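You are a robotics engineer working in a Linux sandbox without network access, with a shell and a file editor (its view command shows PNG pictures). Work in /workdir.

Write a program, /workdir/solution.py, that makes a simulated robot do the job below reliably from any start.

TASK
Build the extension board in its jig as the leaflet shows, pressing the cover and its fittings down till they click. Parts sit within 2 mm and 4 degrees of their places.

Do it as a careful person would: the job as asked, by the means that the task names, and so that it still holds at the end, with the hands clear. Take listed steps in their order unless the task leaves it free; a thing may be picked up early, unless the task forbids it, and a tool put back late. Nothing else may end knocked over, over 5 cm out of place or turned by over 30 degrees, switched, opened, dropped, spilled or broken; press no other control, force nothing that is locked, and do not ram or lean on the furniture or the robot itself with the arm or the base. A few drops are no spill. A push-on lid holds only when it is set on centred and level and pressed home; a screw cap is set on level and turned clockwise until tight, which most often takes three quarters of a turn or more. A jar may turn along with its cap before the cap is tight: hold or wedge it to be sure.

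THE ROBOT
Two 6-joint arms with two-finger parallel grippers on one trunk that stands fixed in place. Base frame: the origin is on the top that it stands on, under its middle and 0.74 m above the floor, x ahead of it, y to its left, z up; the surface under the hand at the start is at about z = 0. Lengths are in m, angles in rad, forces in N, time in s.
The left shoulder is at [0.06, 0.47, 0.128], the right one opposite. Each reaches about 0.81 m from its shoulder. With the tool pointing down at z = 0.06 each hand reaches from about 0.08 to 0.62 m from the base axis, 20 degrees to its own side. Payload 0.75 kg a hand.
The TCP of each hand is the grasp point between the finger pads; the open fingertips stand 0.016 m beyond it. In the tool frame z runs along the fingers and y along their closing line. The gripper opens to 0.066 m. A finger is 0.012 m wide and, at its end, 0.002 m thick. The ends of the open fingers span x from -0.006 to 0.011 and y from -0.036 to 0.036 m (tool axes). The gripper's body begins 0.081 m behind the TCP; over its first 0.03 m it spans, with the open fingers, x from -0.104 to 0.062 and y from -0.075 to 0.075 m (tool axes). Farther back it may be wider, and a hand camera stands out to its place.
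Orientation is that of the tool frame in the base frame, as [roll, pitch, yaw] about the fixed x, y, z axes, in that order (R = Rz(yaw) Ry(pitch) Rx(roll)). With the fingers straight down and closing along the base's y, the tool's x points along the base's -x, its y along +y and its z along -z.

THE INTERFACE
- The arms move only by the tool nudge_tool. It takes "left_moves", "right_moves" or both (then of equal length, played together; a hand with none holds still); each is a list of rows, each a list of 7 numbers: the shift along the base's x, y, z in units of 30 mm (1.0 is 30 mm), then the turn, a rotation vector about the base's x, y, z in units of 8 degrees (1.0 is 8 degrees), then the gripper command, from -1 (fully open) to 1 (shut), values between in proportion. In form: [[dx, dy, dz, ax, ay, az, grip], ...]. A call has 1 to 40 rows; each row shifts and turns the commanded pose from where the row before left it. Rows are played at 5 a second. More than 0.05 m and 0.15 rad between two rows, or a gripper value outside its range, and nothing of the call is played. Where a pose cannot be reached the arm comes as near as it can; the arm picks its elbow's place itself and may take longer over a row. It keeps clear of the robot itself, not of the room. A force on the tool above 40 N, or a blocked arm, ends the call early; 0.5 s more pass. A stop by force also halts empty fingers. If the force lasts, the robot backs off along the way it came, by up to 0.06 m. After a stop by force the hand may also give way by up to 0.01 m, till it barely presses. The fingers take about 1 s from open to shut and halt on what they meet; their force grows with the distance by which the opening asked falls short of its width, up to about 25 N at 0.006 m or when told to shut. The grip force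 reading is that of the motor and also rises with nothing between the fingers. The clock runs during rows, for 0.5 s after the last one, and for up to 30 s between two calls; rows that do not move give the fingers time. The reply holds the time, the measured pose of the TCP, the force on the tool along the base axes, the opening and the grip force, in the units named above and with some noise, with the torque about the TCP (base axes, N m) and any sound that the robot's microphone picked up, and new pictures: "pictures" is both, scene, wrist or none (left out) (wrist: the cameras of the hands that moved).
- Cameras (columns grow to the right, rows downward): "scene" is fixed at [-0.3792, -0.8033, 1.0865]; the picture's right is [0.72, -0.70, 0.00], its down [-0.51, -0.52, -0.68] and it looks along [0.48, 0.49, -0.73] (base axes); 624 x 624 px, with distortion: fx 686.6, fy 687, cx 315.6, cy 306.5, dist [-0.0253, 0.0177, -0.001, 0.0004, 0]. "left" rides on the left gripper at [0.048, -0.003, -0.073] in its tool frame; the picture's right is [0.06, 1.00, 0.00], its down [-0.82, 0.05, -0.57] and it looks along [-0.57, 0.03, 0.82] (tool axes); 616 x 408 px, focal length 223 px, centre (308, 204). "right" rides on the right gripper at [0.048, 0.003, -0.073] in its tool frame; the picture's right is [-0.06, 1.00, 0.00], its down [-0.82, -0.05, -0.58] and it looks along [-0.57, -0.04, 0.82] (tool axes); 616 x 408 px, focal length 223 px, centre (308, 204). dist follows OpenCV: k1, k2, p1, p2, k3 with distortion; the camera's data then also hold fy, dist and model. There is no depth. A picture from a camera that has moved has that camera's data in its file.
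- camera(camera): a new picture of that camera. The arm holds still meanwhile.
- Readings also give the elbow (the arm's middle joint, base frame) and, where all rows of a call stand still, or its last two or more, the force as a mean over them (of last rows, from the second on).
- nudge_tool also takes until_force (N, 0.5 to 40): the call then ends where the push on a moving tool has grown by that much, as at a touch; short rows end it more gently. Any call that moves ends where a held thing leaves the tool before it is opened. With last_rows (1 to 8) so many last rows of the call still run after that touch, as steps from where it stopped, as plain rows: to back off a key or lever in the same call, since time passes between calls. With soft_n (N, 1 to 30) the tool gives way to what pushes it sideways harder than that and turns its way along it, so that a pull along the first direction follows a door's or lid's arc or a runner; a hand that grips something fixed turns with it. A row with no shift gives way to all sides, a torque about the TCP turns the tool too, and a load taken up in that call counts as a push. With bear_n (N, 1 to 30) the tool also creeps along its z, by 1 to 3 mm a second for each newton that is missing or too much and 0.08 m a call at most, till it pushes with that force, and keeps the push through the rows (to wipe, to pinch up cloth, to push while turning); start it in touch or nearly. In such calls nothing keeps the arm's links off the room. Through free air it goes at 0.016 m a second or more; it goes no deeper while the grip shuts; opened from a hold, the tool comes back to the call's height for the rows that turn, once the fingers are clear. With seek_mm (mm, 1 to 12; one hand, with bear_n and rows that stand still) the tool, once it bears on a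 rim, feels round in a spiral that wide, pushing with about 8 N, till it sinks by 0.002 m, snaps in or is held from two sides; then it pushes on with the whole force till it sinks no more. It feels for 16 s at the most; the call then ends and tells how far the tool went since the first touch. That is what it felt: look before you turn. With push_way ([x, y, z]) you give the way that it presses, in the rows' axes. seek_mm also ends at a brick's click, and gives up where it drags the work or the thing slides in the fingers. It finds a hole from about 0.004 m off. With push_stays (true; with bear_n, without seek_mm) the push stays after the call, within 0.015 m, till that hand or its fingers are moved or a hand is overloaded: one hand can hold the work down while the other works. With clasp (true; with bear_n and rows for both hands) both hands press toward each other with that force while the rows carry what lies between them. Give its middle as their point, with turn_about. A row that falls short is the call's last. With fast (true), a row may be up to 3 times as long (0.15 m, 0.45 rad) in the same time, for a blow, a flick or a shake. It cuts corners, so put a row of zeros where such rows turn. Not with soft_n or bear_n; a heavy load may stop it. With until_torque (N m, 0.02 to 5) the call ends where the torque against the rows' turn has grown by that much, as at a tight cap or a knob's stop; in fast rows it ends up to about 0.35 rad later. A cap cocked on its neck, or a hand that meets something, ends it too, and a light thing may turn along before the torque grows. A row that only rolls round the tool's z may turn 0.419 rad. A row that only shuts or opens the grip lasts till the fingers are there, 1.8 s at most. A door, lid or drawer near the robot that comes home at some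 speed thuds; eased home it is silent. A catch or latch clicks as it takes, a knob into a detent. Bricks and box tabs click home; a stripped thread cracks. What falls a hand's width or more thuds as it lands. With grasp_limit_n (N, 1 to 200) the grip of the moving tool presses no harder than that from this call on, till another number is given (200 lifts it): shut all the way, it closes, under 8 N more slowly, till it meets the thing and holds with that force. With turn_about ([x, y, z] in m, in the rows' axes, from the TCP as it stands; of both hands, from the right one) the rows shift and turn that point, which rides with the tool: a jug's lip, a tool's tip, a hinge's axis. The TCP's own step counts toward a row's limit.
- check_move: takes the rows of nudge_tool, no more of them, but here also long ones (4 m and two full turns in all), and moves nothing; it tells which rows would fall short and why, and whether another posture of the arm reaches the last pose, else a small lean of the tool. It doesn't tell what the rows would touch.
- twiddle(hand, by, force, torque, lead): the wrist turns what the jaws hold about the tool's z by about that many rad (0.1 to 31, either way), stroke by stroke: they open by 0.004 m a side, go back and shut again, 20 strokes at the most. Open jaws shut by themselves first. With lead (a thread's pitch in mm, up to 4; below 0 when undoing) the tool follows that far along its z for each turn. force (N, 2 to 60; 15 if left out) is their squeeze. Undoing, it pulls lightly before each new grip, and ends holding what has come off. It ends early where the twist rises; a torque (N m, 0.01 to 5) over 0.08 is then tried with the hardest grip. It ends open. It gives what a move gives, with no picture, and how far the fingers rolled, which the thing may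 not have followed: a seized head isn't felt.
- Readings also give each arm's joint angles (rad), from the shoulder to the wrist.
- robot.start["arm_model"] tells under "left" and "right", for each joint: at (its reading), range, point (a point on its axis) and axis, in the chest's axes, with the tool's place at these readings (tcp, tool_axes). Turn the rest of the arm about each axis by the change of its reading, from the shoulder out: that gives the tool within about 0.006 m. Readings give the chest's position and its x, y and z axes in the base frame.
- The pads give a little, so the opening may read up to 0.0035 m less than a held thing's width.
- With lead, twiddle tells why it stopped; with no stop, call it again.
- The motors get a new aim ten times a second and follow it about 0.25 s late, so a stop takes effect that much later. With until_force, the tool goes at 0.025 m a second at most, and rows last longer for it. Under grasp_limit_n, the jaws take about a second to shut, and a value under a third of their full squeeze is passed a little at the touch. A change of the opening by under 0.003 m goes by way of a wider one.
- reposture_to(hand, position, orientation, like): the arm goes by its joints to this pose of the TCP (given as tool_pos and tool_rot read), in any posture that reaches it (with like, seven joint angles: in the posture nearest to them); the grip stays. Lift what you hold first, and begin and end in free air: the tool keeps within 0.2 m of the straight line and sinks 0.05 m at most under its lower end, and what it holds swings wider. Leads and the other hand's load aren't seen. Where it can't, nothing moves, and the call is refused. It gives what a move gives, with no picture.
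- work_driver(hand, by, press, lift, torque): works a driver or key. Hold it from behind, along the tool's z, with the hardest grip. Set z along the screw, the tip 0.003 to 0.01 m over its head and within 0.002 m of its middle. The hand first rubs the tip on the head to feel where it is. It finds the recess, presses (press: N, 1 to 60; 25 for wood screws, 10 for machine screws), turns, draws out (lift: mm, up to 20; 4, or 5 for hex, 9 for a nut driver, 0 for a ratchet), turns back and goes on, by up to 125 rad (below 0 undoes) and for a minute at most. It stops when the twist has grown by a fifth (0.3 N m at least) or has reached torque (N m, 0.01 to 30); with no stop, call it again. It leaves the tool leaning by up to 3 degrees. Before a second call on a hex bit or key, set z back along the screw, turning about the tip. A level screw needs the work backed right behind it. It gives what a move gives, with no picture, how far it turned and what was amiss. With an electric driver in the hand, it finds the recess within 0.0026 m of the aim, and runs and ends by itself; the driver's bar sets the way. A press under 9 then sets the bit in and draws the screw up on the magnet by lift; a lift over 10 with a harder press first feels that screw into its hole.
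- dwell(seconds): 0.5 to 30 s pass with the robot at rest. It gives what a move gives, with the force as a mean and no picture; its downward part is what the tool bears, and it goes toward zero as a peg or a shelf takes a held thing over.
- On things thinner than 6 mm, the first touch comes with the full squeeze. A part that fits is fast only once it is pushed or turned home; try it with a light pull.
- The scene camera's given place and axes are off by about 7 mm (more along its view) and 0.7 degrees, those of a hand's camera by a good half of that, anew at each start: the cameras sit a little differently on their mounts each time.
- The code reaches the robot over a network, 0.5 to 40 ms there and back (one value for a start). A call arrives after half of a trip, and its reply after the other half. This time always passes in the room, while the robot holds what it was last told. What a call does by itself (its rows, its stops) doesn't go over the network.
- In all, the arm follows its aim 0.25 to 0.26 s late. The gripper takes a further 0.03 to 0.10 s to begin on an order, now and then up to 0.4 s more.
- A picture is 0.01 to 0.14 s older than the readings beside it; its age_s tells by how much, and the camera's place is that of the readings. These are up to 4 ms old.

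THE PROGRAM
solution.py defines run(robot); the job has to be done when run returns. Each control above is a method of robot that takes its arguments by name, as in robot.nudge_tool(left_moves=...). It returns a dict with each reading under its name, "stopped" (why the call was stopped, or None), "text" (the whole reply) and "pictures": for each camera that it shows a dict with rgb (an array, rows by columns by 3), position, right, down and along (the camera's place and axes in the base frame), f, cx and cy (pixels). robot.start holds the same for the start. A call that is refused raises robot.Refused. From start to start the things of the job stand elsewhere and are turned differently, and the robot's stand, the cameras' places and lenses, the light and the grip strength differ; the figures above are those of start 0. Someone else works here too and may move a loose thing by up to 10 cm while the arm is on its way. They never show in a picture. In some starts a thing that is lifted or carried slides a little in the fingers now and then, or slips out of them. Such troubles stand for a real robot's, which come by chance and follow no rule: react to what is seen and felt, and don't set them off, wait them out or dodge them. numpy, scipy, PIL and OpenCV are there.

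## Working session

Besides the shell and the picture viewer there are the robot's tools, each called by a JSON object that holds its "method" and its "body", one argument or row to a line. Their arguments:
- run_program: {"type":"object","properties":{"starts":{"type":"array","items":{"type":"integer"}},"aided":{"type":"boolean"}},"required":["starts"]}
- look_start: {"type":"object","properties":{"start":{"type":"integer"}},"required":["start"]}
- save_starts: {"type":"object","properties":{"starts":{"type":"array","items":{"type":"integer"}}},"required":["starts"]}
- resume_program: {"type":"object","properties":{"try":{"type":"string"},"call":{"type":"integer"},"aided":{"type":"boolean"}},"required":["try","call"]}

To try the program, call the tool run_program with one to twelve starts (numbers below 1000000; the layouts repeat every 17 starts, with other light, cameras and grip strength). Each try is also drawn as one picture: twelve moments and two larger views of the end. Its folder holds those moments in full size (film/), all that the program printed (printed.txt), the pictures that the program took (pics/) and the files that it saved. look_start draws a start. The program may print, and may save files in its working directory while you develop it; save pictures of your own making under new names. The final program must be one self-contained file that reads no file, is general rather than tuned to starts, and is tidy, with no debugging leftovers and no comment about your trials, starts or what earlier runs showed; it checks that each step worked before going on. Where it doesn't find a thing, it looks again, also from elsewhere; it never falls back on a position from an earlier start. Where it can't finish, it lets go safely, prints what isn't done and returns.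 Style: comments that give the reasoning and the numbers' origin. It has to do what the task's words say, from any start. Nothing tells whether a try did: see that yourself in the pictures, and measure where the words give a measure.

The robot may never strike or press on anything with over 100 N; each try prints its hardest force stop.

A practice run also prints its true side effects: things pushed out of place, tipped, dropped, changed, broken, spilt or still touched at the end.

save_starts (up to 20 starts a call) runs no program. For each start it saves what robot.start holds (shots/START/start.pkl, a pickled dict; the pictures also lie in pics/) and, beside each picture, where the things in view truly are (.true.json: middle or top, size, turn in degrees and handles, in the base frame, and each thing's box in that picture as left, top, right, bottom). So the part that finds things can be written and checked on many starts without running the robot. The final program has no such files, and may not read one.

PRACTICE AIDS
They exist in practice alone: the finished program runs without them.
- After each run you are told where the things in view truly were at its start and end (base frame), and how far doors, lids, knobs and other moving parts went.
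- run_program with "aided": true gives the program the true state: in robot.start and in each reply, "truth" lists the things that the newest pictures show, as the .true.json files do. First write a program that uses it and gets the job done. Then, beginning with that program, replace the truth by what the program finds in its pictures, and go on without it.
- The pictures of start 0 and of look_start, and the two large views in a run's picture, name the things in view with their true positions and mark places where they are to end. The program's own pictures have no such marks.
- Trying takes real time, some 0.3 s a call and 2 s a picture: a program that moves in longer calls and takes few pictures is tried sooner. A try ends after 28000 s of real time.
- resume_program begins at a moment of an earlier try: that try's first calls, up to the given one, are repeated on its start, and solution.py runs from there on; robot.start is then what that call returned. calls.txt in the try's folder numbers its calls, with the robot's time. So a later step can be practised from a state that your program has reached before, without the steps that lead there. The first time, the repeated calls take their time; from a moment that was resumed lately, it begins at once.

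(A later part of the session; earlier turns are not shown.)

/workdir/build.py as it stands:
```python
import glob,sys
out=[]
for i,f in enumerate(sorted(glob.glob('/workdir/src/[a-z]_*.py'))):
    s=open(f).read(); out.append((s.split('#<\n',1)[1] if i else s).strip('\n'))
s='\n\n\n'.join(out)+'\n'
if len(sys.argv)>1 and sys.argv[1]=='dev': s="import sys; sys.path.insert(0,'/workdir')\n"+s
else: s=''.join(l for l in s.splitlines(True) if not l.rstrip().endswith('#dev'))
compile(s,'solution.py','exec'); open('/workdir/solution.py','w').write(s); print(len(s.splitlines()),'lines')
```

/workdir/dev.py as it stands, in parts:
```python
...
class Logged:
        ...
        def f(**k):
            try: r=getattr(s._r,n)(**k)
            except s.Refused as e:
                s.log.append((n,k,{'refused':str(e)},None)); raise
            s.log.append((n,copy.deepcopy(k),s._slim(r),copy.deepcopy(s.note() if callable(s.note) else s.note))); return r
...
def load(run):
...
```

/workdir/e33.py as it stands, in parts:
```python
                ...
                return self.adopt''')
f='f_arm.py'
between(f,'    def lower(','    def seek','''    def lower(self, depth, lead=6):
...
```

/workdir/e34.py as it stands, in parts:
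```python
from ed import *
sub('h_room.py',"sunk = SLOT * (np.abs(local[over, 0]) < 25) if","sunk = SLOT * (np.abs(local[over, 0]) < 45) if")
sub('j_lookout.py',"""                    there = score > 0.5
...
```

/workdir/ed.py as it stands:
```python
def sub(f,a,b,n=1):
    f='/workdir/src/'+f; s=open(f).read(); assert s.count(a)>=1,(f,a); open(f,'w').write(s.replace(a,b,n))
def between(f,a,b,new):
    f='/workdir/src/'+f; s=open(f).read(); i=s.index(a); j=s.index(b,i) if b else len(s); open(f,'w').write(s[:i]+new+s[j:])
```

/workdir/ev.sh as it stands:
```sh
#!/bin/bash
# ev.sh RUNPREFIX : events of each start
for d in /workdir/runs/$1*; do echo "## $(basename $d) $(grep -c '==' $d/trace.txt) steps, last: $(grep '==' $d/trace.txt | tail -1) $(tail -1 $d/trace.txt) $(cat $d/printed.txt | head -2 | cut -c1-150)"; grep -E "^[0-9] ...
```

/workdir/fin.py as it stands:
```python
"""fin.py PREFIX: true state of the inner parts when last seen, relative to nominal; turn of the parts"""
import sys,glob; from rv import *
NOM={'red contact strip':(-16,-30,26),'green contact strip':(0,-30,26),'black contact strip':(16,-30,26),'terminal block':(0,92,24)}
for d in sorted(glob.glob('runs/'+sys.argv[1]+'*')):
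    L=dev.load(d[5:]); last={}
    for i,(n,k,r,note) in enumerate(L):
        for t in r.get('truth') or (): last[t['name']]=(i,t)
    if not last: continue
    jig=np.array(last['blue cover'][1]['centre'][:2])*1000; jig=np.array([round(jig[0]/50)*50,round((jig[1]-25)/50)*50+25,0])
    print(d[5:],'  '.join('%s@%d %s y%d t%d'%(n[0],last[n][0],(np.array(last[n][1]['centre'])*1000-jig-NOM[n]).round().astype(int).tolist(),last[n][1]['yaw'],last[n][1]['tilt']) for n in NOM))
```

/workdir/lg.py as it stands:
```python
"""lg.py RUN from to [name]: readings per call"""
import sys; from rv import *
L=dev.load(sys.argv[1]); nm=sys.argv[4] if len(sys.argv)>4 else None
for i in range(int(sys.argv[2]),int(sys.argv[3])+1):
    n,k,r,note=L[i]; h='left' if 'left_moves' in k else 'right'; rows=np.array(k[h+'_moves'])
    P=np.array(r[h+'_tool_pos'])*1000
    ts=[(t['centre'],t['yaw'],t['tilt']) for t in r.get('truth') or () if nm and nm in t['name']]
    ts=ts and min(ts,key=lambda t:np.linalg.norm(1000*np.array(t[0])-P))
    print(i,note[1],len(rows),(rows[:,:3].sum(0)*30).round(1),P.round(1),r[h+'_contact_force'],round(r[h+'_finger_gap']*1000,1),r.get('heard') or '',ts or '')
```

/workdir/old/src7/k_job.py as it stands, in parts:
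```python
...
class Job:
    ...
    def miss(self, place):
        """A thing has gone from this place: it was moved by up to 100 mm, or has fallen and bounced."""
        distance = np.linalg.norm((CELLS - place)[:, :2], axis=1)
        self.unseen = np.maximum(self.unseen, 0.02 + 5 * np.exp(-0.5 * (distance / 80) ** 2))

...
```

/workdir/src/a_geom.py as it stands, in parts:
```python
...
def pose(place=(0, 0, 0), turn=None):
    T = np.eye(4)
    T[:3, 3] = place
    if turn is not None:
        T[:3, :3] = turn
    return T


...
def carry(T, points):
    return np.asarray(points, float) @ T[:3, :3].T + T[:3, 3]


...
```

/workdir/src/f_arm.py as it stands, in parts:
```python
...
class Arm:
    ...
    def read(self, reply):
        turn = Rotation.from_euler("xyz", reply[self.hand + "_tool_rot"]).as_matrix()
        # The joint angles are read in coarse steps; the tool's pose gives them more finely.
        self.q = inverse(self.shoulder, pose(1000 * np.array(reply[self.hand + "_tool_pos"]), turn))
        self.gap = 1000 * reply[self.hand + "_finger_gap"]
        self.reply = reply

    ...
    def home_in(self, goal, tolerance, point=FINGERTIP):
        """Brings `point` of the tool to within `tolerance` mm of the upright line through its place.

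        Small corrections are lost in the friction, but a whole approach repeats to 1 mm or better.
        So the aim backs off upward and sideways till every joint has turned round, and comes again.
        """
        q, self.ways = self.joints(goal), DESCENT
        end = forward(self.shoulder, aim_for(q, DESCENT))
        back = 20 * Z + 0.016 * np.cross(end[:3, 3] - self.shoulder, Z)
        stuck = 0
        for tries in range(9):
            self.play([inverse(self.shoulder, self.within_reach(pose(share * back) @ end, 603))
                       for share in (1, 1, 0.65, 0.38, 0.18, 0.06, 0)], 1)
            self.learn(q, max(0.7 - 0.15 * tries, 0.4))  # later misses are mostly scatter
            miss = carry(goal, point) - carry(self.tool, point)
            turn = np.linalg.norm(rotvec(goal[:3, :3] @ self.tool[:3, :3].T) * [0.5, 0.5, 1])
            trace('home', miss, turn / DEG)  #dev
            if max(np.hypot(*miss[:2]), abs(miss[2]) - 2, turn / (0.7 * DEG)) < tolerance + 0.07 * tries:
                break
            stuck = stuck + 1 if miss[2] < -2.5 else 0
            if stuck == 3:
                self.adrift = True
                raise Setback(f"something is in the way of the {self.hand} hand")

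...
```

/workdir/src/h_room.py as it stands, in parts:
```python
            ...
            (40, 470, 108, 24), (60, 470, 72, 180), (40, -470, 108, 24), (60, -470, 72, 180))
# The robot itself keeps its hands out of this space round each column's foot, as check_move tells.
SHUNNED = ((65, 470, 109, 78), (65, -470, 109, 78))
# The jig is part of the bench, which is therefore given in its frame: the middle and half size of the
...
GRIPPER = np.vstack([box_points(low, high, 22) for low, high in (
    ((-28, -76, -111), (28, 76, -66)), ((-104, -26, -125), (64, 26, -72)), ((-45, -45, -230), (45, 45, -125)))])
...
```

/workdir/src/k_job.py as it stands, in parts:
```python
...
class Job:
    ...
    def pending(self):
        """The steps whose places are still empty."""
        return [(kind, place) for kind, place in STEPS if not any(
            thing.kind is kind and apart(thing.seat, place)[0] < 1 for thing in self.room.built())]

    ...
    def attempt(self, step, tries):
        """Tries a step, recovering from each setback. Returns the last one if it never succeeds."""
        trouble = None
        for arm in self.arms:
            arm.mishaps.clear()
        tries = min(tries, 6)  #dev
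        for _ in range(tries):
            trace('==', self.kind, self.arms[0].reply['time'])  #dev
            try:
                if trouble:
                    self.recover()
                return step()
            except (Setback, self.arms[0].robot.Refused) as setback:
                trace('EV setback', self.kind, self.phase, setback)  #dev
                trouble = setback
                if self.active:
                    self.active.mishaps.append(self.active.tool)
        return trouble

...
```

```bash
cd /workdir; bash ev.sh 030 30 "adrift\|EV seek\|EV slid" 2>&1 | cut -c1-150; python fin.py 030
```

```text
## 030_start48 15 steps, last: 333 == end 831.60 334 end 60.71 
11 lost socket -0.09 1.00 [265.3 287.0 0.0]
## 030_start50 16 steps, last: 392 == end 945.40 393 end 59.00 
262 lost socket 0.93 1.00 [149.7 -109.2 0.0]
262 EV setback socket hover the socket is not where it was
## 030_start54 15 steps, last: 353 == end 862.80 354 end 56.13 
276 lost to overlap pilot lens [411.1 325.1 0.0]
## 030_start55 15 steps, last: 358 == end 912.20 359 end 72.69 
## 030_start56 15 steps, last: 372 == end 985.00 373 end 65.52 
10 lost to overlap fuse holder [383.0 -514.6 0.0]
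## 030_start57 15 steps, last: 360 == end 818.00 361 end 55.93 
## 030_start58 18 steps, last: 407 == end 935.90 408 end 69.37 
7 lost switch -0.20 0.67 [388.2 438.6 0.0]
119 EV setback terminal block descend something is in the way of the left hand
129 EV setback terminal block descend something is in the way of the left hand
136 lost to overlap pilot lens [122.0 173.1 0.0]
139 EV setback terminal block descend something is in the way of the left hand
## 030_start59 15 steps, last: 368 == end 876.00 369 end 62.52 
12 lost black strip 0.21 0.75 [342.6 -239.8 5.0]
## 030_start60 16 steps, last: 359 == end 877.70 360 end 75.19 
33 EV setback shell lift the left arm was stopped in row 6 (left hand): the held thing left the tool; the commanded pose is now the measured one
## 030_start61 16 steps, last: 375 == end 893.70 376 end 60.55 
80 EV setback green strip insert something is in the way of the right hand
## 030_start62 15 steps, last: 341 == end 832.20 342 end 61.98 
## 030_start63 15 steps, last: 357 == end 814.20 358 end 52.69 
030_start48 r@334 [-1, 1, 0] y-90 t0  g@258 [-1, 1, 0] y90 t0  b@334 [0, 1, 0] y-90 t0  t@334 [-1, 1, 0] y90 t0
030_start50 r@393 [1, -1, 0] y-90 t0  g@393 [0, -1, 0] y-90 t0  b@393 [0, -1, 0] y-90 t0  t@393 [1, 0, 0] y90 t0
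030_start54 r@354 [0, 0, 0] y-90 t0  g@354 [0, 0, 0] y-90 t0  b@354 [0, 0, 0] y-90 t0  t@354 [0, 0, 0] y90 t0
030_start55 r@359 [0, 0, 0] y-90 t0  g@359 [0, -1, 0] y-90 t0  b@359 [1, 0, 0] y-90 t0  t@359 [0, -1, 0] y90 t0
030_start56 r@373 [0, -1, 0] y-90 t0  g@373 [1, -1, 0] y-90 t0  b@373 [0, -1, 0] y-90 t0  t@373 [1, -1, 0] y90 t0
030_start57 r@361 [0, 1, 0] y-90 t0  g@361 [0, 1, 0] y90 t0  b@361 [0, 1, 0] y-90 t0  t@361 [0, 1, 0] y90 t0
030_start58 r@408 [0, -1, 0] y-90 t0  g@408 [0, -1, 0] y-90 t0  b@408 [0, -1, 0] y-90 t0  t@408 [-1, 0, 0] y-90 t0
030_start59 r@369 [0, 0, 0] y-90 t0  g@369 [0, 0, 0] y-90 t0  b@369 [0, 0, 0] y-90 t0  t@369 [1, 1, 0] y-90 t0
030_start60 r@360 [0, 0, 0] y-90 t0  g@360 [1, -1, 0] y-90 t0  b@360 [1, -1, 0] y-90 t0  t@360 [1, 0, 0] y-90 t0
030_start61 r@376 [-1, 0, 0] y-90 t0  g@376 [0, 1, 0] y90 t0  b@376 [0, 0, 0] y-90 t0  t@376 [1, 0, 0] y-90 t0
030_start62 r@342 [0, 1, 0] y-90 t0  g@342 [0, 0, 0] y90 t0  b@342 [0, 1, 0] y-90 t0  t@342 [1, 0, 0] y90 t0
030_start63 r@274 [-1, 0, 0] y-90 t0  g@358 [0, 1, 0] y-90 t0  b@358 [1, 1, 0] y-90 t0  t@358 [0, 0, 0] y90 t0
```

```bash
cd /workdir; awk '$1>=108 && $1<=150' runs/030_start58/trace.txt | grep -v "reject\|fit\|reg\|board" | cut -c1-180; python lg.py 030_start58 114 121 terminal | cut -c1-180; echo; awk '$1>=68 && $1<=84' runs/030_start61/trace.txt | grep -v "reject\|fit\|reg\|board" | cut -c1-180; python lg.py 030_start61 72 84 green | cut -c1-180
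```

```text
110 in [-0.5 -0.5 0.6 0.1 0.2 0.0] () [-0.8 -0.9 -1.0 0.0 0.0 0.4]
113 seat black strip 0.55 0.54 634 [0.1 1.1 0.4] [-0.0 -0.0 -0.1 0.2 0.1 -0.2] [-0.1 0.6 0.1 2.6 0.1 -0.3]
113 truth [-2.1 -1.1 0.5 0.1 0.0 0.1]
113 == terminal block 136.80
113 plan terminal block left 3.66 48 [94.4 353.6 0.0] [-8.6 0.0 -24.6 0.0 18.0 0.0] [202.2 119.2 14.0]
115 plan terminal block left 2.62 48 [95.9 354.1 0.0] [-8.6 0.0 -24.6 0.0 18.0 0.0] [201.1 119.1 13.8]
116 EV adrift [-12.4 166.4 102.1 -2.5 -264.7 7.6]
116 plan terminal block left 2.60 48 [96.2 354.1 0.0] [-8.6 0.0 -24.6 0.0 18.0 0.0] [201.1 119.1 13.8]
117 home [0.4 -4.4 -60.4] 0.72
118 home [5.5 -8.0 -62.0] 0.22
119 home [7.7 -10.6 -63.1] 0.51
119 EV setback terminal block descend something is in the way of the left hand
119 == terminal block 309.10
120 EV adrift [4.0 100.7 140.5 1.5 -259.0 6.5]
122 seat red strip 0.57 0.57 583 [0.3 0.7 0.3] [0.3 -0.2 -0.3 0.2 0.1 0.1] [0.3 0.1 -0.2 1.5 0.0 0.1]
122 truth [-1.9 -0.6 0.0 -0.0 0.0 0.1]
123 seat green strip 0.55 0.58 564 [0.1 0.9 0.4] [-0.0 -0.1 -0.2 0.1 0.1 -0.3] [-0.1 0.4 0.0 0.8 0.2 -0.3]
123 truth [-2.2 -0.6 0.3 -0.0 0.0 0.1]
124 seat black strip 0.57 0.58 635 [0.2 1.5 0.7] [-0.0 -0.0 -0.1 0.2 0.2 -0.4] [0.0 0.8 0.0 4.1 0.3 -0.5]
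124 truth [-2.4 -0.6 0.2 -0.0 0.0 0.1]
124 plan terminal block left 3.47 48 [96.9 353.4 0.0] [-7.1 0.0 -24.9 0.0 12.0 0.0] [202.4 118.6 14.3]
125 plan terminal block left 2.31 48 [96.9 353.1 0.0] [-7.1 0.0 -24.9 0.0 12.0 0.0] [202.4 118.6 14.3]
126 EV adrift [4.2 172.0 111.8 1.2 -279.2 15.1]
126 plan terminal block left 2.26 48 [96.9 352.9 0.0] [-7.1 0.0 -24.9 0.0 12.0 0.0] [202.4 118.6 14.3]
127 home [3.0 -4.9 -61.2] 0.30
128 home [4.4 -5.4 -62.5] 0.42
129 home [5.4 -8.9 -63.0] 0.78
129 EV setback terminal block descend something is in the way of the left hand
129 == terminal block 333.20
130 EV adrift [-7.0 79.2 160.0 3.4 -262.8 -0.9]
132 seat red strip 0.56 0.59 585 [0.4 0.8 0.5] [0.2 -0.2 -0.3 0.3 0.1 0.2] [0.3 0.3 -0.1 2.7 0.1 0.0]
132 truth [-2.6 -0.7 0.3 0.1 0.0 0.1]
133 seat green strip 0.53 0.58 587 [0.2 1.2 0.6] [-0.2 0.2 0.1 0.1 0.3 -0.4] [-0.1 0.6 0.1 2.0 0.2 -0.4]
133 truth [-2.5 -0.8 0.3 0.0 0.0 0.1]
134 seat black strip 0.59 0.57 649 [0.2 1.7 0.9] [-0.0 0.3 0.2 0.2 0.2 -0.4] [0.0 1.1 0.2 4.9 0.3 -0.4]
134 truth [-2.5 -0.7 0.6 -0.2 0.0 0.2]
134 plan terminal block left 5.95 48 [97.1 352.8 0.0] [-7.1 0.0 -24.9 0.0 12.0 0.0] [202.2 118.6 13.8]
135 plan terminal block left 5.23 48 [96.9 353.3 0.0] [-7.1 0.0 -24.9 0.0 12.0 0.0] [202.2 118.6 13.8]
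136 EV adrift [0.9 153.3 119.4 -2.9 -279.8 7.5]
136 lost to overlap pilot lens [122.0 173.1 0.0]
136 new pilot lens 0 0.99 [122.1 173.4 -0.0]
136 plan terminal block left 5.03 48 [97.2 353.1 0.0] [-7.1 0.0 -24.9 0.0 12.0 0.0] [202.2 118.6 13.8]
137 home [1.4 -4.0 -60.9] 0.25
138 home [2.9 -7.5 -62.8] 0.33
139 home [4.4 -9.2 -63.4] 0.88
139 EV setback terminal block descend something is in the way of the left hand
139 == terminal block 357.30
140 EV adrift [1.5 74.9 154.3 5.7 -257.7 6.6]
142 seat red strip 0.57 0.59 578 [0.5 0.7 0.5] [0.4 -0.1 -0.1 0.2 0.2 -0.1] [0.4 0.5 0.0 2.7 0.2 -0.1]
142 truth [-2.7 -0.8 0.5 0.0 0.0 0.1]
143 seat green strip 0.55 0.55 582 [0.1 0.8 0.5] [-0.1 0.1 0.0 0.2 0.2 -0.4] [-0.1 0.2 -0.1 1.2 0.3 -0.4]
143 truth [-2.7 -0.9 0.4 -0.1 0.0 0.1]
144 seat black strip 0.59 0.62 626 [0.3 1.6 1.0] [-0.1 0.0 -0.1 0.3 0.2 -0.2] [0.1 0.7 -0.2 4.5 0.3 -0.5]
144 truth [-3.0 -0.7 0.6 -0.1 0.0 0.1]
144 plan terminal block left 10.74 48 [97.2 353.0 0.0] [-12.3 0.0 -22.6 0.0 36.0 0.0] [202.9 118.6 13.9]
145 plan terminal block left 9.74 48 [97.0 353.1 0.0] [-12.3 0.0 -22.6 0.0 36.0 0.0] [202.9 118.6 13.9]
146 plan terminal block left 9.75 48 [96.6 353.4 0.0] [-12.3 0.0 -22.6 0.0 36.0 0.0] [202.9 118.6 13.9]
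147 home [0.4 0.2 -0.2] 0.11
150 grasp 31.00 [-1.5 -0.1 0.8 -0.0 -0.1 -0.0] [-2.6 -1.4 0.6 0.4 0.0 0.0]
114 hover 30 [  56.  -487.3  124.1] [ 291.3 -485.   199.4] [5.5, 0.5, 3.3] 66.0  ([0.094, 0.352, 0.01], -64.0, 0)
115 hover 16 [-191.7 -135.9 -118. ] [ 99.4 350.1  97.2] [2.2, -0.2, 2.6] 48.0  ([0.094, 0.352, 0.01], -64.0, 0)
116 close 8 [  0.1   1.8 -44.4] [ 98.8 352.2  97.3] [2.4, -4.9, -0.2] 48.0  ([0.094, 0.352, 0.01], -64.0, 0)
117 descend 8 [  1.4  -3.1 -60.6] [ 98.6 352.5  97.1] [2.8, -2.8, 1.1] 48.0  ([0.094, 0.352, 0.01], -64.0, 0)
118 descend 8 [-2.6  3.4 -4.9] [ 93.5 355.9  98.6] [-0.3, 0.5, 3.3] 48.0  ([0.094, 0.352, 0.01], -64.0, 0)
119 descend 8 [-0.1  3.4 -3.9] [ 91.4 358.4  99.6] [-0.9, -1.0, 2.2] 48.0  ([0.094, 0.352, 0.01], -64.0, 0)
120 recover 4 [-5.7  8.4 79.6] [ 86.6 370.1 174.1] [2.6, 0.9, -3.9] 48.0  ([0.094, 0.352, 0.01], -64.0, 0)
121 recover 1 [0. 0. 0.] [ 86.5 370.3 174.6] [0.9, 0.6, -3.4] 48.0  ([0.094, 0.352, 0.01], -64.0, 0)

68 home [-0.1 -0.0 0.9] 0.08
73 grasp 7.00 [0.9 -1.6 0.1 0.1 0.1 0.1] [-0.6 0.1 0.5 0.2 1.0 0.0]
74 hand 0.29 0.30 450 [-0.3 -0.0 -0.1 0.1 -0.3 0.1] [0.1 -0.3 5.3 0.2 -4.0 -0.2] 7.00
74 truth [0.6 -0.9 0.5 0.3 1.0 1.0]
76 hand 0.35 0.33 436 [-0.6 0.1 -0.1 0.0 -0.2 0.2] [0.1 -0.2 4.6 0.1 -3.4 -0.1] 6.70
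76 truth [0.9 -1.6 0.8 0.4 1.0 1.4]
77 hand 0.32 0.33 441 [-0.6 0.1 -0.1 0.0 -0.2 0.2] [0.0 -0.2 4.7 0.1 -3.7 -0.1] 6.70
77 truth [1.2 -1.2 1.1 -0.3 1.0 0.9]
78 home [-2.5 0.4 -11.4] 0.42
79 home [-1.3 0.4 -7.5] 0.38
80 home [-0.3 0.3 -4.4] 0.31
80 EV setback green strip insert something is in the way of the right hand
80 == green strip 130.10
81 EV adrift [-0.8 1.1 14.2 -0.9 -20.3 -1.4]
82 hand 0.33 0.30 437 [-0.7 0.1 -0.1 0.1 -0.3 0.1] [0.0 -0.1 4.1 0.1 -3.4 -0.1] 6.70
82 truth [0.6 -1.9 0.0 0.4 0.0 0.1]
83 home [-1.0 0.9 -0.2] 0.28
72 descend 3 [ 0.   0.  -1.7] [ 617.2 -306.6   29.4] [14.3, 3.7, -0.4] 24.3  ([0.62, -0.306, 0.012], 35.0, 0)
73 descend 3 [0. 0. 0.] [ 617.  -305.9   29.6] [8.7, 2.4, -0.1] 7.0  ([0.62, -0.305, 0.012], 35.0, 1)
74 lift 6 [-1.6  1.4 57.2] [ 615.7 -304.3   77.4] [-0.2, -0.1, -4.7] 7.0  ([0.619, -0.303, 0.06], 35.0, 1)
75 carry 40 [-221.1  176.9   26.1] [ 393.2 -128.7  121.3] [-6.8, -7.4, -2.0] 6.7  ([0.392, -0.132, 0.103], -107.0, 1)
76 carry 11 [-97.2 126.9 -38.4] [299.7   0.4  85.8] [-2.1, -5.0, 0.5] 6.7  ([0.3, -0.004, 0.068], -89.0, 1)
77 near 5 [0.8 0.7 1. ] [299.3  -0.2  74.6] [5.6, 13.5, -0.2] 6.7  ([0.3, -0.004, 0.057], -90.0, 1)
78 insert 8 [ -0.5  -1.2 -21.5] [302.3  -1.8  67. ] [0.7, -0.9, 2.4] 6.7  ([0.302, -0.006, 0.049], -90.0, 1)
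79 insert 8 [-1.8  0.2 -2.2] [301.1  -1.9  63.1] [2.8, 3.2, 1.9] 6.7  ([0.301, -0.006, 0.045], -90.0, 1)
80 insert 8 [-0.9 -0.2 -2. ] [300.1  -1.8  60. ] [2.8, 3.9, 1.9] 6.7  ([0.3, -0.006, 0.042], -90.0, 1)
81 recover 4 [ 1.8  2.8 46.5] [299.4  -2.1  89.8] [0.1, 1.2, -4.6] 6.7  ([0.299, -0.006, 0.072], -90.0, 1)
82 aside 11 [-121.2  -59.   -50. ] [179.3 -56.9  62.9] [0.8, 1.2, 2.4] 6.7  ([0.18, -0.061, 0.044], -73.0, 0)
83 aside 8 [  0.1  -0.2 -23.8] [180.7 -58.6  37.6] [0.7, -0.8, 2.2] 6.7  ([0.182, -0.062, 0.019], -73.0, 0)
84 aside 6 [ 0. -0. -6.] [180.7 -57.4  32.3] [0.6, 1.8, 1.6] 6.7  ([0.182, -0.061, 0.014], -73.0, 0)
```

```bash
cd /workdir; python - <<'E'
import pickle
for f in('cm2.pkl','cm3.pkl'):
    d=pickle.load(open(f,'rb')); print(f,type(d),len(d))
    it=list(d.items()) if isinstance(d,dict) else d
    for x in it[:2]: print(str(x)[:700])
E
grep -l check_move *.py old/*.py 2>/dev/null; grep -h check_move runs/*/calls.txt | head -3 | cut -c1-400; cat dev.py; python - <<'E'
import dev
L=dev.load('030_start58'); print(L[117][2].get('text')); print(L[117][2].keys())
E
```

```text
cm2.pkl <class 'list'> 456
(array([[ 2.20638952e-02, -9.99756390e-01,  5.87679619e-04,
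         2.21493511e+02],
       [-9.99401944e-01, -2.20717203e-02, -2.66194228e-02,
        -5.22972002e+02],
       [ 2.66259091e-02,  0.00000000e+00, -9.99645468e-01,
         1.59645690e+01],
       [ 0.00000000e+00,  0.00000000e+00,  0.00000000e+00,
         1.00000000e+00]]), np.float64(16.080601551386692), 43.0, False)
(array([[-9.95674171e-01,  9.29136434e-02,  0.00000000e+00,
         1.88295459e+02],
       [ 9.29136434e-02,  9.95674171e-01,  0.00000000e+00,
        -6.10193203e+02],
       [ 0.00000000e+00,  0.00000000e+00, -1.00000000e+00,
         2.48143065e+01],
       [ 0.00000000e+00,  0.00000000e+00,  0.00000000e+00,
         1.00000000e+00]]), np.float64(54.51054078588277), 0, False)
cm3.pkl <class 'list'> 583
(66, -0.4226816828775315, 43.49790092079981, array([[ 0.82748088,  0.54595193,  0.13119404],
       [ 0.53921686, -0.8378165 ,  0.08549084],
       [ 0.15659042,  0.        , -0.98766363]]), np.float64(173.5), 6.0, array([[ 8.27480885e-01,  5.45951929e-01,  1.31194042e-01,
         2.20054627e+02],
       [ 5.39216862e-01, -8.37816502e-01,  8.54908445e-02,
        -5.41991434e+02],
       [ 1.56590425e-01,  0.00000000e+00, -9.87663626e-01,
         4.34979009e+01],
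       [ 0.00000000e+00,  0.00000000e+00,  0.00000000e+00,
         1.00000000e+00]]))
(66, -0.6478193066972658, 24.623927876711335, array([[-0.54674894, -0.83557621, -0.05364687],
       [-0.83158278,  0.54937454, -0.08159469],
       [ 0.09765081,  0.        , -0.99522074]]), np.float64(173.5), 4.0, array([[-5.46748940e-01, -8.35576215e-01, -5.36468693e-02,
         1.99943986e+02],
       [-8.31582778e-01,  5.49374544e-01, -8.15946943e-02,
        -5.75905291e+02],
       [ 9.76508101e-02,  0.00000000e+00, -9.95220739e-01,
         2.46239279e+01],
       [ 0.00000000e+00,  0.00000000e+00,  0.00000000e+00,
         1.00000000e+00]]))
solution.py
1 0.1 s check_move
2 0.1 s check_move
3 0.1 s check_move
"""Development helpers: logging proxy."""
import pickle, time, copy, numpy as np
class Logged:
    def __init__(s,robot):
        s._r=robot; s.Refused=robot.Refused; s.start=robot.start; s.log=[('start',{},s._slim(robot.start),None)]; s.note=None
    def _slim(s,r):
        r=dict(r)
        if r.get('pictures'):
            import cv2
            r['pictures']={c:{**{a:b for a,b in p.items() if a!='rgb'},'png':cv2.imencode('.png',np.ascontiguousarray(p['rgb']))[1]} for c,p in r['pictures'].items()}
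        return r
    def __getattr__(s,n):
        def f(**k):
            try: r=getattr(s._r,n)(**k)
            except s.Refused as e:
                s.log.append((n,k,{'refused':str(e)},None)); raise
            s.log.append((n,copy.deepcopy(k),s._slim(r),copy.deepcopy(s.note() if callable(s.note) else s.note))); return r
        return f
    def save(s): pickle.dump(s.log,open('log.pkl','wb'))
def load(run):
    import cv2
    L=pickle.load(open(f'/workdir/runs/{run}/log.pkl','rb'))
    class P(dict):
        def __missing__(s,k):
            if k=='rgb': return cv2.imdecode(s['png'],1)
            raise KeyError(k)
    for n,k,r,_ in L:
        if r.get('pictures'): r['pictures']={c:P(p) for c,p in r['pictures'].items()}
    return L
TRACE=[None,None]
def fmt(a):
    if isinstance(a,(float,np.floating)): return '%.2f'%a
    if isinstance(a,np.ndarray): return '['+' '.join('%.1f'%x for x in a.ravel())+']'
    if isinstance(a,(tuple,list)): return '('+' '.join(fmt(x) for x in a)+')'
    return str(a)
def trace(*a):
    if TRACE[0]: print(len(TRACE[1].log)-1,*[fmt(x) for x in a],file=TRACE[0],flush=True)
def tw(T):
    from scipy.spatial.transform import Rotation
    return np.r_[T[:3,3],Rotation.from_matrix(T[:3,:3]).as_rotvec(degrees=True)]
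def devrun(robot,Job):
    import traceback
    robot=Logged(robot); TRACE[:]=open('trace.txt','w'),robot; t0=time.process_time()
    try:
        s=Job(robot); s.kind='survey'
        robot.note=lambda:(s.kind,s.phase,[(x.kind.name,x.T.copy(),x.seat) for x in s.room.things],[(a.offsets,a.mount,a.held and a.held[1],a.stand) for a in s.arms])
        s.run()
    except BaseException: trace('EV crash',traceback.format_exc()); print('crash')
    finally: trace('end',time.process_time()-t0); robot.save()
NAMES={'shell':'white lower shell','red strip':'red contact strip','green strip':'green contact strip','black strip':'black contact strip','cover':'blue cover','socket':'socket insert','switch':'switch module'}
def truth_of(thing,reply):
    """truth minus belief of a thing: centre (base axes), yaw, true tilt"""
    k=thing.kind; c=thing.T[:3,:3]@((k.mesh.low+k.mesh.high)/2)+thing.T[:3,3]
    ts=[t for t in reply.get('truth') or () if t['name']==NAMES.get(k.name,k.name)]
    if not ts: return None
    t=min(ts,key=lambda t:np.linalg.norm(1000*np.array(t['centre'])-c)); T=thing.T
    per=360/k.turns; y=(t['yaw']-np.degrees(np.arctan2(T[1,0]-T[0,1],T[0,0]+T[1,1]))+per/2)%per-per/2
    return np.r_[1000*np.array(t['centre'])-c,y*(k.turns<3),t['tilt'],np.degrees(np.arccos(min(T[2,2],1)))]
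time: 304.8
left_tool_pos: [0.0986, 0.3525, 0.0971]
left_tool_rot: [3.136, -0.314, 2.061]
left_contact_force: [2.8, -2.8, 1.1]
left_torque: [0.03, 0.04, -0.07]
left_finger_gap: 0.048
left_grasp_force: 0.0
left_joint angles: [1.203, -0.469, 0.0, 2.508, 0.033, 1.415, 0.11]
left_elbow: [0.03, 0.547, 0.4219]
left hand out of reach, approached as far as the arm can: row 1 (row 1: the arm would meet the robot's body; short by 0.039 m and 0.0 rad)
right_tool_pos: [0.2904, -0.4855, 0.1987]
right_tool_rot: [-3.11, -0.004, -3.128]
right_contact_force: [4.2, 0.1, 2.2]
right_torque: [0.04, 0.06, 0.09]
right_finger_gap: 0.066
right_grasp_force: 0.0
right_joint angles: [-0.038, -0.419, 0.0, 2.082, -0.033, 1.48, -0.049]
right_elbow: [-0.007, -0.4669, 0.426]
left joints allow a turn about the tool's z of: [0.524, -1.396]
chest position: [-0.0001, 0.0001, 0.1281]
chest axes: [[1.0, 0.0, 0.0], [0.0, 1.0, 0.0], [0.0, 0.0, 1.0]]
dict_keys(['stopped', 'text', 'time', 'left_tool_pos', 'left_tool_rot', 'left_contact_force', 'left_torque', 'left_finger_gap', 'left_grasp_force', 'left_joint angles', 'left_elbow', 'left hand out of reach, approached as far as the arm can', 'right_tool_pos', 'right_tool_rot', 'right_contact_force', 'right_torque', 'right_finger_gap', 'right_grasp_force', 'right_joint angles', 'right_elbow', "left joints allow a turn about the tool's z of", 'chest position', 'chest axes', 'truth', 'pictures'])
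```

```bash
cd /workdir; export OMP_NUM_THREADS=1; grep -l check_move runs/*/calls.txt; ls runs/014_start5 runs/015_start5 runs/016_start5 | head -30; head -c 1500 runs/013_start5/printed.txt; cat > z23.py <<'E'
import glob,pickle,sys; from rv import *
import re
for d in sorted(glob.glob('runs/0[23]*/log.pkl')):
    run=d.split('/')[1]
    if run<'024': continue
    L=pickle.load(open(d,'rb'))
    for i,(n,k,r,note) in enumerate(L):
        for key in r:
            if 'out of reach' in key:
                h=key.split()[0]; print(run,i,note[:2],np.round(1000*np.array(r[h+'_tool_pos'])),np.round(np.degrees(r[h+'_tool_rot'])),str(r[key])[:120])
E
python z23.py | head -60
```

```text
runs/023_start22/calls.txt
runs/025_start26/calls.txt
runs/026_start26/calls.txt
runs/014_start5:
calls.txt
film
film.png
log.pkl
pics
printed.txt
solution.py

runs/015_start5:
calls.txt
film
film.png
log.pkl
pics
printed.txt
solution.py

runs/016_start5:
calls.txt
film
film.png
log.pkl
pics
printed.txt
solution.py
024_start26 189 ('socket', 'close') [ 211. -436.   57.] [-180.  -17. -116.] row 4 (row 4: the arm would meet the robot's body; short by 0.007 m and 0.0 rad)
024_start26 190 ('socket', 'descend') [ 208. -438.   61.] [-180.  -18. -117.] row 4 (row 4: the arm would meet the robot's body; short by 0.005 m and 0.0 rad)
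024_start26 191 ('socket', 'descend') [ 204. -443.   71.] [-180.  -19. -116.] row 4 (row 4: the arm would meet the robot's body; short by 0.006 m and 0.0 rad)
024_start26 192 ('socket', 'descend') [ 204. -445.   81.] [-180.  -19. -116.] row 4 (row 4: the arm would meet the robot's body; short by 0.004 m and 0.0 rad)
024_start26 196 ('socket', 'close') [ 210. -436.   45.] [-179.  -23. -117.] row 5 (row 5: the arm would meet the robot's body; short by 0.005 m and 0.0 rad)
024_start26 197 ('socket', 'descend') [ 210. -437.   47.] [-179.  -23. -117.] row 5 (row 5: the arm would meet the robot's body; short by 0.004 m and 0.0 rad)
024_start26 198 ('socket', 'descend') [ 206. -440.   57.] [-180.  -24. -116.] row 4 (row 4: the arm would meet the robot's body; short by 0.006 m and 0.0 rad)
024_start26 199 ('socket', 'descend') [ 206. -440.   57.] [-180.  -24. -116.] row 1 (row 1: the arm would meet the robot's body; short by 0.017 m and 0.017 rad)
024_start26 203 ('socket', 'close') [ 206. -450.   78.] [179.  -1.  62.] row 2 (row 2: the arm would meet the robot's body; short by 0.009 m and 0.0 rad)
024_start26 204 ('socket', 'close') [ 206. -450.   77.] [179.  -1.  62.] row 1 (row 1: the arm would meet the robot's body; short by 0.009 m and 0.017 rad)
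024_start26 205 ('socket', 'close') [ 206. -450.   77.] [179.  -1.  62.] row 1 (row 1: the arm would meet the robot's body; short by 0.008 m and 0.0 rad)
024_start26 206 ('socket', 'close') [ 206. -450.   77.] [179.  -1.  62.] row 1 (row 1: the arm would meet the robot's body; short by 0.009 m and 0.0 rad)
024_start26 207 ('socket', 'close') [ 206. -451.   77.] [179.  -1.  62.] row 1 (row 1: the arm would meet the robot's body; short by 0.009 m and 0.0 rad)
024_start26 208 ('socket', 'close') [ 206. -451.   77.] [179.  -1.  62.] row 1 (row 1: the arm would meet the robot's body; short by 0.009 m and 0.0 rad)
024_start26 209 ('socket', 'close') [ 206. -451.   77.] [179.  -1.  62.] row 1 (row 1: the arm would meet the robot's body; short by 0.008 m and 0.0 rad)
024_start26 210 ('socket', 'close') [ 206. -451.   77.] [179.  -1.  62.] row 1 (row 1: the arm would meet the robot's body; short by 0.009 m and 0.0 rad)
024_start26 211 ('socket', 'close') [ 206. -451.   77.] [179.  -1.  62.] row 1 (row 1: the arm would meet the robot's body; short by 0.008 m and 0.0 rad)
024_start26 215 ('socket', 'close') [ 212. -434.   53.] [-180.  -18. -117.] row 4 (row 4: the arm would meet the robot's body; short by 0.004 m and 0.0 rad)
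024_start26 217 ('socket', 'close') [ 203. -451.   84.] [179.  -1.  63.] row 3 (row 3: the arm would meet the robot's body; short by 0.008 m and 0.0 rad)
024_start26 218 ('socket', 'close') [ 203. -451.   84.] [179.  -1.  63.] row 1 (row 1: the arm would meet the robot's body; short by 0.009 m and 0.0 rad)
024_start26 219 ('socket', 'close') [ 203. -451.   83.] [179.  -1.  63.] row 1 (row 1: the arm would meet the robot's body; short by 0.008 m and 0.0 rad)
024_start26 220 ('socket', 'close') [ 203. -451.   83.] [179.  -1.  63.] row 1 (row 1: the arm would meet the robot's body; short by 0.009 m and 0.0 rad)
024_start26 221 ('socket', 'close') [ 203. -451.   83.] [179.  -1.  63.] row 1 (row 1: the arm would meet the robot's body; short by 0.007 m and 0.0 rad)
024_start26 222 ('socket', 'close') [ 203. -451.   83.] [179.  -1.  63.] row 1 (row 1: the arm would meet the robot's body; short by 0.008 m and 0.0 rad)
024_start26 223 ('socket', 'close') [ 202. -451.   83.] [179.  -1.  63.] row 1 (row 1: the arm would meet the robot's body; short by 0.008 m and 0.0 rad)
024_start26 227 ('socket', 'close') [ 211. -435.   56.] [-179.  -17. -116.] row 4 (row 4: the arm would meet the robot's body; short by 0.008 m and 0.0 rad)
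024_start26 228 ('socket', 'descend') [ 210. -437.   59.] [-180.  -17. -116.] row 5 (row 5: the arm would meet the robot's body; short by 0.003 m and 0.0 rad)
024_start26 229 ('socket', 'descend') [ 203. -443.   68.] [ 180.  -19. -117.] row 3 (row 3: the arm would meet the robot's body; short by 0.005 m and 0.0 rad)
024_start26 230 ('socket', 'descend') [ 206. -444.   76.] [-180.  -19. -117.] row 5 (row 5: the arm would meet the robot's body; short by 0.004 m and 0.0 rad)
024_start26 234 ('socket', 'close') [ 203. -451.   82.] [179.  -1.  63.] row 1 (row 1: the arm would meet the robot's body; short by 0.005 m and 0.0 rad)
024_start26 235 ('socket', 'close') [ 203. -451.   81.] [179.  -1.  63.] row 1 (row 1: the arm would meet the robot's body; short by 0.011 m and 0.0 rad)
024_start26 236 ('socket', 'close') [ 203. -451.   81.] [179.  -1.  63.] row 1 (row 1: the arm would meet the robot's body; short by 0.01 m and 0.0 rad)
024_start26 237 ('socket', 'close') [ 203. -451.   81.] [179.  -1.  63.] row 1 (row 1: the arm would meet the robot's body; short by 0.01 m and 0.0 rad)
024_start26 238 ('socket', 'close') [ 203. -452.   81.] [180.  -1.  63.] row 1 (row 1: the arm would meet the robot's body; short by 0.01 m and 0.0 rad)
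024_start26 239 ('socket', 'close') [ 203. -452.   81.] [180.  -1.  63.] row 1 (row 1: the arm would meet the robot's body; short by 0.009 m and 0.0 rad)
024_start26 240 ('socket', 'close') [ 203. -452.   81.] [180.  -1.  63.] row 1 (row 1: the arm would meet the robot's body; short by 0.01 m and 0.0 rad)
024_start26 241 ('socket', 'close') [ 203. -452.   81.] [180.  -1.  63.] row 1 (row 1: the arm would meet the robot's body; short by 0.01 m and 0.0 rad)
024_start26 242 ('socket', 'close') [ 203. -452.   80.] [180.  -0.  63.] row 1 (row 1: the arm would meet the robot's body; short by 0.009 m and 0.0 rad)
030_start58 115 ('terminal block', 'hover') [ 99. 350.  97.] [180. -18. 118.] row 14 (row 14: the arm would meet the robot's body; short by 0.013 m and 0.017 rad)
030_start58 116 ('terminal block', 'close') [ 99. 352.  97.] [180. -18. 118.] row 2 (row 2: the arm would meet the robot's body; short by 0.009 m and 0.0 rad)
030_start58 117 ('terminal block', 'descend') [ 99. 352.  97.] [180. -18. 118.] row 1 (row 1: the arm would meet the robot's body; short by 0.039 m and 0.0 rad)
030_start58 125 ('terminal block', 'hover') [ 96. 351.  97.] [-180.  -12.  118.] row 22 (row 22: the arm would meet the robot's body; short by 0.017 m and 0.0 rad)
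030_start58 126 ('terminal block', 'close') [ 96. 354.  98.] [180. -12. 118.] row 2 (row 2: the arm would meet the robot's body; short by 0.007 m and 0.0 rad)
030_start58 127 ('terminal block', 'descend') [ 95. 354.  98.] [180. -12. 118.] row 1 (row 1: the arm would meet the robot's body; short by 0.043 m and 0.0 rad)
030_start58 135 ('terminal block', 'hover') [ 98. 351.  96.] [180. -12. 118.] row 22 (row 22: the arm would meet the robot's body; short by 0.016 m and 0.0 rad)
030_start58 136 ('terminal block', 'close') [ 97. 353.  97.] [180. -13. 118.] row 2 (row 2: the arm would meet the robot's body; short by 0.009 m and 0.0 rad)
030_start58 137 ('terminal block', 'descend') [ 97. 353.  97.] [180. -13. 118.] row 1 (row 1: the arm would meet the robot's body; short by 0.042 m and 0.017 rad)
```

```bash
cd /workdir; tail -32 runs/026_start26/solution.py; head -c 900 runs/025_start26/printed.txt; ls runs/025_start26 runs/026_start26 runs/023_start22
```

```text
import sys; sys.path.insert(0,'/workdir'); sys.path.insert(0,'/workdir/src')
from h_room import *
import pickle,re
def run(robot):
    arm=Arm(robot,'right')
    def row(a,b,g): return np.r_[(b-a)[:3,3]/30,rotvec(b[:3,:3]@a[:3,:3].T)/(8*DEG),g].tolist()
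    T0=arm.tool
    for opening in (66,0):
      arm.grip(opening)
      for g in (-1,1):
        u=X; R=rot(Z*80*DEG)@DOWN
        at=lambda r:pose(arm.shoulder*[1,1,0]+u*r+Z*25,R)
        ways=[T0,pose(T0[:3,3],R)]+[at(r) for r in 200-3*np.arange(30)]
        r=robot.check_move(right_moves=[row(a,b,g) for a,b in zip(ways,ways[1:])])
        print(opening,g,re.search(r'\(row.*',r['text']).group(0)[:60])
    # a failing row, then one that is free again
    ways=[T0,pose(T0[:3,3],R),at(200),at(110),at(220)]
    print(robot.check_move(right_moves=[row(a,b,g) for a,b in zip(ways,ways[1:])]))
    ways=[T0,pose(T0[:3,3],R),at(200)]
    print(robot.check_move(right_moves=[row(a,b,g) for a,b in zip(ways,ways[1:])]))
{'stopped': None, 'text': "right hand would fall short: row 20, 21, 22, 23, 24, 25, 26, 27, 28, 29, 30, 31, 32, 33, 34, 35, 36, 37, 38 (row 20: the arm would meet the robot's body; short by 0.006 m and 0.0 rad; no clear posture reaches the last pose from here)", 'right hand would fall short': "row 20, 21, 22, 23, 24, 25, 26, 27, 28, 29, 30, 31, 32, 33, 34, 35, 36, 37, 38 (row 20: the arm would meet the robot's body; short by 0.006 m and 0.0 rad; no clear posture reaches the last pose from here)"
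runs/023_start22:
calls.txt
cm.pkl
film
film.png
printed.txt
solution.py

runs/025_start26:
calls.txt
cm.pkl
film
film.png
pics
printed.txt
solution.py

runs/026_start26:
calls.txt
film
film.png
pics
printed.txt
solution.py
```

```bash
cd /workdir; export OMP_NUM_THREADS=1; cat > z24.py <<'E'
import glob,pickle,sys; from rv import *
rows=[]
for d in sorted(glob.glob('runs/0[23]*/log.pkl')):
    run=d.split('/')[1]
    if run<'024': continue
    L=pickle.load(open(d,'rb'))
    for i,(n,k,r,note) in enumerate(L[1:],1):
        if 'refused' in r or n!='nudge_tool': continue
        h='left' if 'left_moves' in k else 'right'; s=1 if h=='left' else -1
        T=pose(1000*np.array(r[h+'_tool_pos']),Rotation.from_euler('xyz',r[h+'_tool_rot']).as_matrix())
        P=carry(T,GRIPPER); rad=np.hypot(P[:,0]-60,P[:,1]-470*s)
        if rad.min()<125:
            m=P[:,2]<215
            if m.any() and rad[m].min()<125: j=np.argmin(np.where(m,rad,999)); rows.append((round(rad[j]),round(P[j,2]),run,i,any('out of reach' in x for x in r),note[1]))
for r in sorted(rows)[:50]: print(r)
E
python z24.py
```

```text
(65, 192, '024_start26', 223, True, 'close')
(66, 192, '024_start26', 221, True, 'close')
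(66, 192, '024_start26', 222, True, 'close')
(66, 193, '024_start26', 217, True, 'close')
(66, 193, '024_start26', 218, True, 'close')
(66, 193, '024_start26', 219, True, 'close')
(66, 193, '024_start26', 220, True, 'close')
(66, 208, '024_start26', 224, False, 'recover')
(66, 208, '024_start26', 225, False, 'recover')
(67, 191, '024_start26', 237, True, 'close')
(67, 191, '024_start26', 238, True, 'close')
(67, 191, '024_start26', 239, True, 'close')
(67, 191, '024_start26', 240, True, 'close')
(67, 191, '024_start26', 241, True, 'close')
(67, 191, '024_start26', 242, True, 'close')
(67, 204, '024_start26', 216, False, 'hover')
(68, 191, '024_start26', 235, True, 'close')
(68, 191, '024_start26', 236, True, 'close')
(68, 192, '024_start26', 234, True, 'close')
(68, 195, '024_start26', 233, False, 'hover')
(70, 184, '030_start58', 129, False, 'descend')
(70, 186, '024_start26', 208, True, 'close')
(70, 186, '024_start26', 209, True, 'close')
(70, 186, '024_start26', 210, True, 'close')
(70, 186, '024_start26', 211, True, 'close')
(70, 187, '024_start26', 203, True, 'close')
(70, 187, '024_start26', 204, True, 'close')
(70, 187, '024_start26', 205, True, 'close')
(70, 187, '024_start26', 206, True, 'close')
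(70, 187, '024_start26', 207, True, 'close')
(70, 195, '024_start26', 202, False, 'hover')
(71, 184, '030_start58', 138, False, 'descend')
(71, 185, '030_start58', 139, False, 'descend')
(71, 202, '024_start26', 212, False, 'recover')
(71, 202, '024_start26', 213, False, 'recover')
(72, 181, '030_start58', 127, True, 'descend')
(72, 182, '030_start58', 126, True, 'close')
(72, 183, '030_start58', 128, False, 'descend')
(73, 199, '028_start41', 17, False, 'hover')
(74, 160, '029_start47', 297, False, 'descend')
(74, 181, '030_start58', 137, True, 'descend')
(74, 202, '030_start58', 17, False, 'hover')
(75, 145, '029_start47', 299, False, 'descend')
(75, 145, '029_start47', 300, False, 'descend')
(75, 146, '027_start30', 302, False, 'descend')
(75, 146, '027_start30', 303, False, 'descend')
(75, 149, '027_start30', 301, False, 'descend')
(75, 152, '029_start47', 298, False, 'descend')
(75, 155, '027_start30', 300, False, 'descend')
(75, 162, '027_start30', 298, False, 'descend')
```

```bash
cd /workdir; export OMP_NUM_THREADS=1; awk '$1>=74 && $1<=80' runs/029_start44/trace.txt | grep "home\|EV" | cut -c1-150; grep -h "in the way" runs/02[4-9]*/trace.txt | wc -l; cat > e36.py <<'E'
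from ed import *
sub('f_arm.py',"""        stuck = 0
        for tries in range(9):""","""        excess = []
        for tries in range(9):""")
sub('f_arm.py',"""            stuck = stuck + 1 if miss[2] < -2.5 else 0
            if stuck == 3:
""","""            excess.append(-miss[2])
            if tries > 1 and min(excess[-3:]) > max(2.5, excess[-3] - 2.5):  # too high, and getting no lower
""")
sub('h_room.py',"""# The robot itself keeps its hands out of this space round each column's foot, as check_move tells.
SHUNNED = ((65, 470, 109, 78), (65, -470, 109, 78))""","""# The robot itself keeps its hands out of this space round each column, as check_move tells.
SHUNNED = ((65, 470, 109, 78), (60, 470, 79, 195), (65, -470, 109, 78), (60, -470, 79, 195))""")
E
python e36.py; python build.py dev
```

```text
77 home [-3.8 0.6 -11.2] 0.46
78 home [-0.8 0.6 -7.1] 0.40
79 home [-0.6 -1.1 -5.7] 0.30
79 EV setback green strip insert something is in the way of the right hand
80 EV adrift [-0.4 -12.9 45.3 -0.0 -36.9 0.3]
5
2317 lines
```

```bash
cd /workdir; grep "left the tool\|lost its load" runs/02[1-9]*/trace.txt runs/030*/trace.txt | cut -c1-130; ls runs/02[1-9]*/trace.txt runs/030*/trace.txt | wc -l; cat ev.sh
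```

```text
runs/021_start17/trace.txt:48 EV setback red strip lift the right arm was stopped in row 6 (right hand): the held thing left the t
runs/021_start17/trace.txt:142 EV setback cover carry the right arm was stopped in row 24 (right hand): the held thing left the to
runs/021_start18/trace.txt:31 EV setback shell carry the left arm was stopped in row 14 (left hand): the held thing left the tool;
runs/021_start20/trace.txt:801 EV setback black strip lift the right arm was stopped in row 6 (right hand): the held thing left th
runs/022_start17/trace.txt:128 EV setback cover lift the right arm was stopped in row 6 (right hand): the held thing left the tool
runs/028_start26/trace.txt:121 EV setback black strip lift the right arm was stopped in row 6 (right hand): the held thing left th
runs/030_start60/trace.txt:33 EV setback shell lift the left arm was stopped in row 6 (left hand): the held thing left the tool; t
60
#!/bin/bash
# ev.sh RUNPREFIX : events of each start
for d in /workdir/runs/$1*; do echo "## $(basename $d) $(grep -c '==' $d/trace.txt) steps, last: $(grep '==' $d/trace.txt | tail -1) $(tail -1 $d/trace.txt) $(cat $d/printed.txt | head -2 | cut -c1-150)"; grep -E "^[0-9]+ (EV|lost)|Error|^  File" $d/trace.txt | grep -v "${3:-zzzz}" | cut -c1-150 | head -${2:-14}; done
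```

```bash
cd /workdir; python - <<'E'
s=open('dev.py').read()
s=s.replace("""        def f(**k):
            try: r=getattr(s._r,n)(**k)
""","""        def f(**k):
            try: r=s._drop(k) if n=='nudge_tool' and s._due(k) else getattr(s._r,n)(**k)
""")
s=s.replace("""    def save(s):""","""    def _due(s,k):
        job=s.__dict__.get('job')
        if not job or job.phase!='carry' or not job.active.held or job.active.hand+'_moves' not in k: return False
        step=13-len(job.pending())
        if step not in s.drops: return False
        s.drops.remove(step); return True
    def _drop(s,k):
        \"\"\"test of the recovery: the fingers open somewhere on the way\"\"\"
        key=s.job.active.hand+'_moves'; rows=k[key]; n=int(s.rng.integers(1,len(rows)+1))
        g=max(1-2*(s.job.active.gap+12)/66,-1)
        s._r.nudge_tool(**{key:rows[:n]},pictures='none'); s._r.nudge_tool(**{key:[[0]*6+[g]]*4},pictures='none')
        r=dict(s._r.nudge_tool(**{key:[[0]*6+[1]]*6},pictures='none')); r['stopped']=f'dropped for test in row {n} of {len(rows)}'
        return r
    def save(s):""")
s=s.replace("""        s=Job(robot); s.kind='survey'
""","""        s=Job(robot); s.kind='survey'
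        import os
        if os.path.exists('/workdir/inject.txt'):
            count,*steps=map(int,open('/workdir/inject.txt').read().split())
            robot.rng=np.random.default_rng(int(robot.start['pictures']['left']['rgb'].sum())); robot.job=s
            robot.drops=list(robot.rng.choice(steps,count,replace=False))
""")
open('dev.py','w').write(s)
E
echo "3 0 1 2 3 4 5 6 7 9 10 11 12" > inject.txt; sed -i 's/tries = min(tries, 6)  #dev/tries = min(tries, 10)  #dev/' src/k_job.py; python build.py dev
```

```text
2317 lines
```

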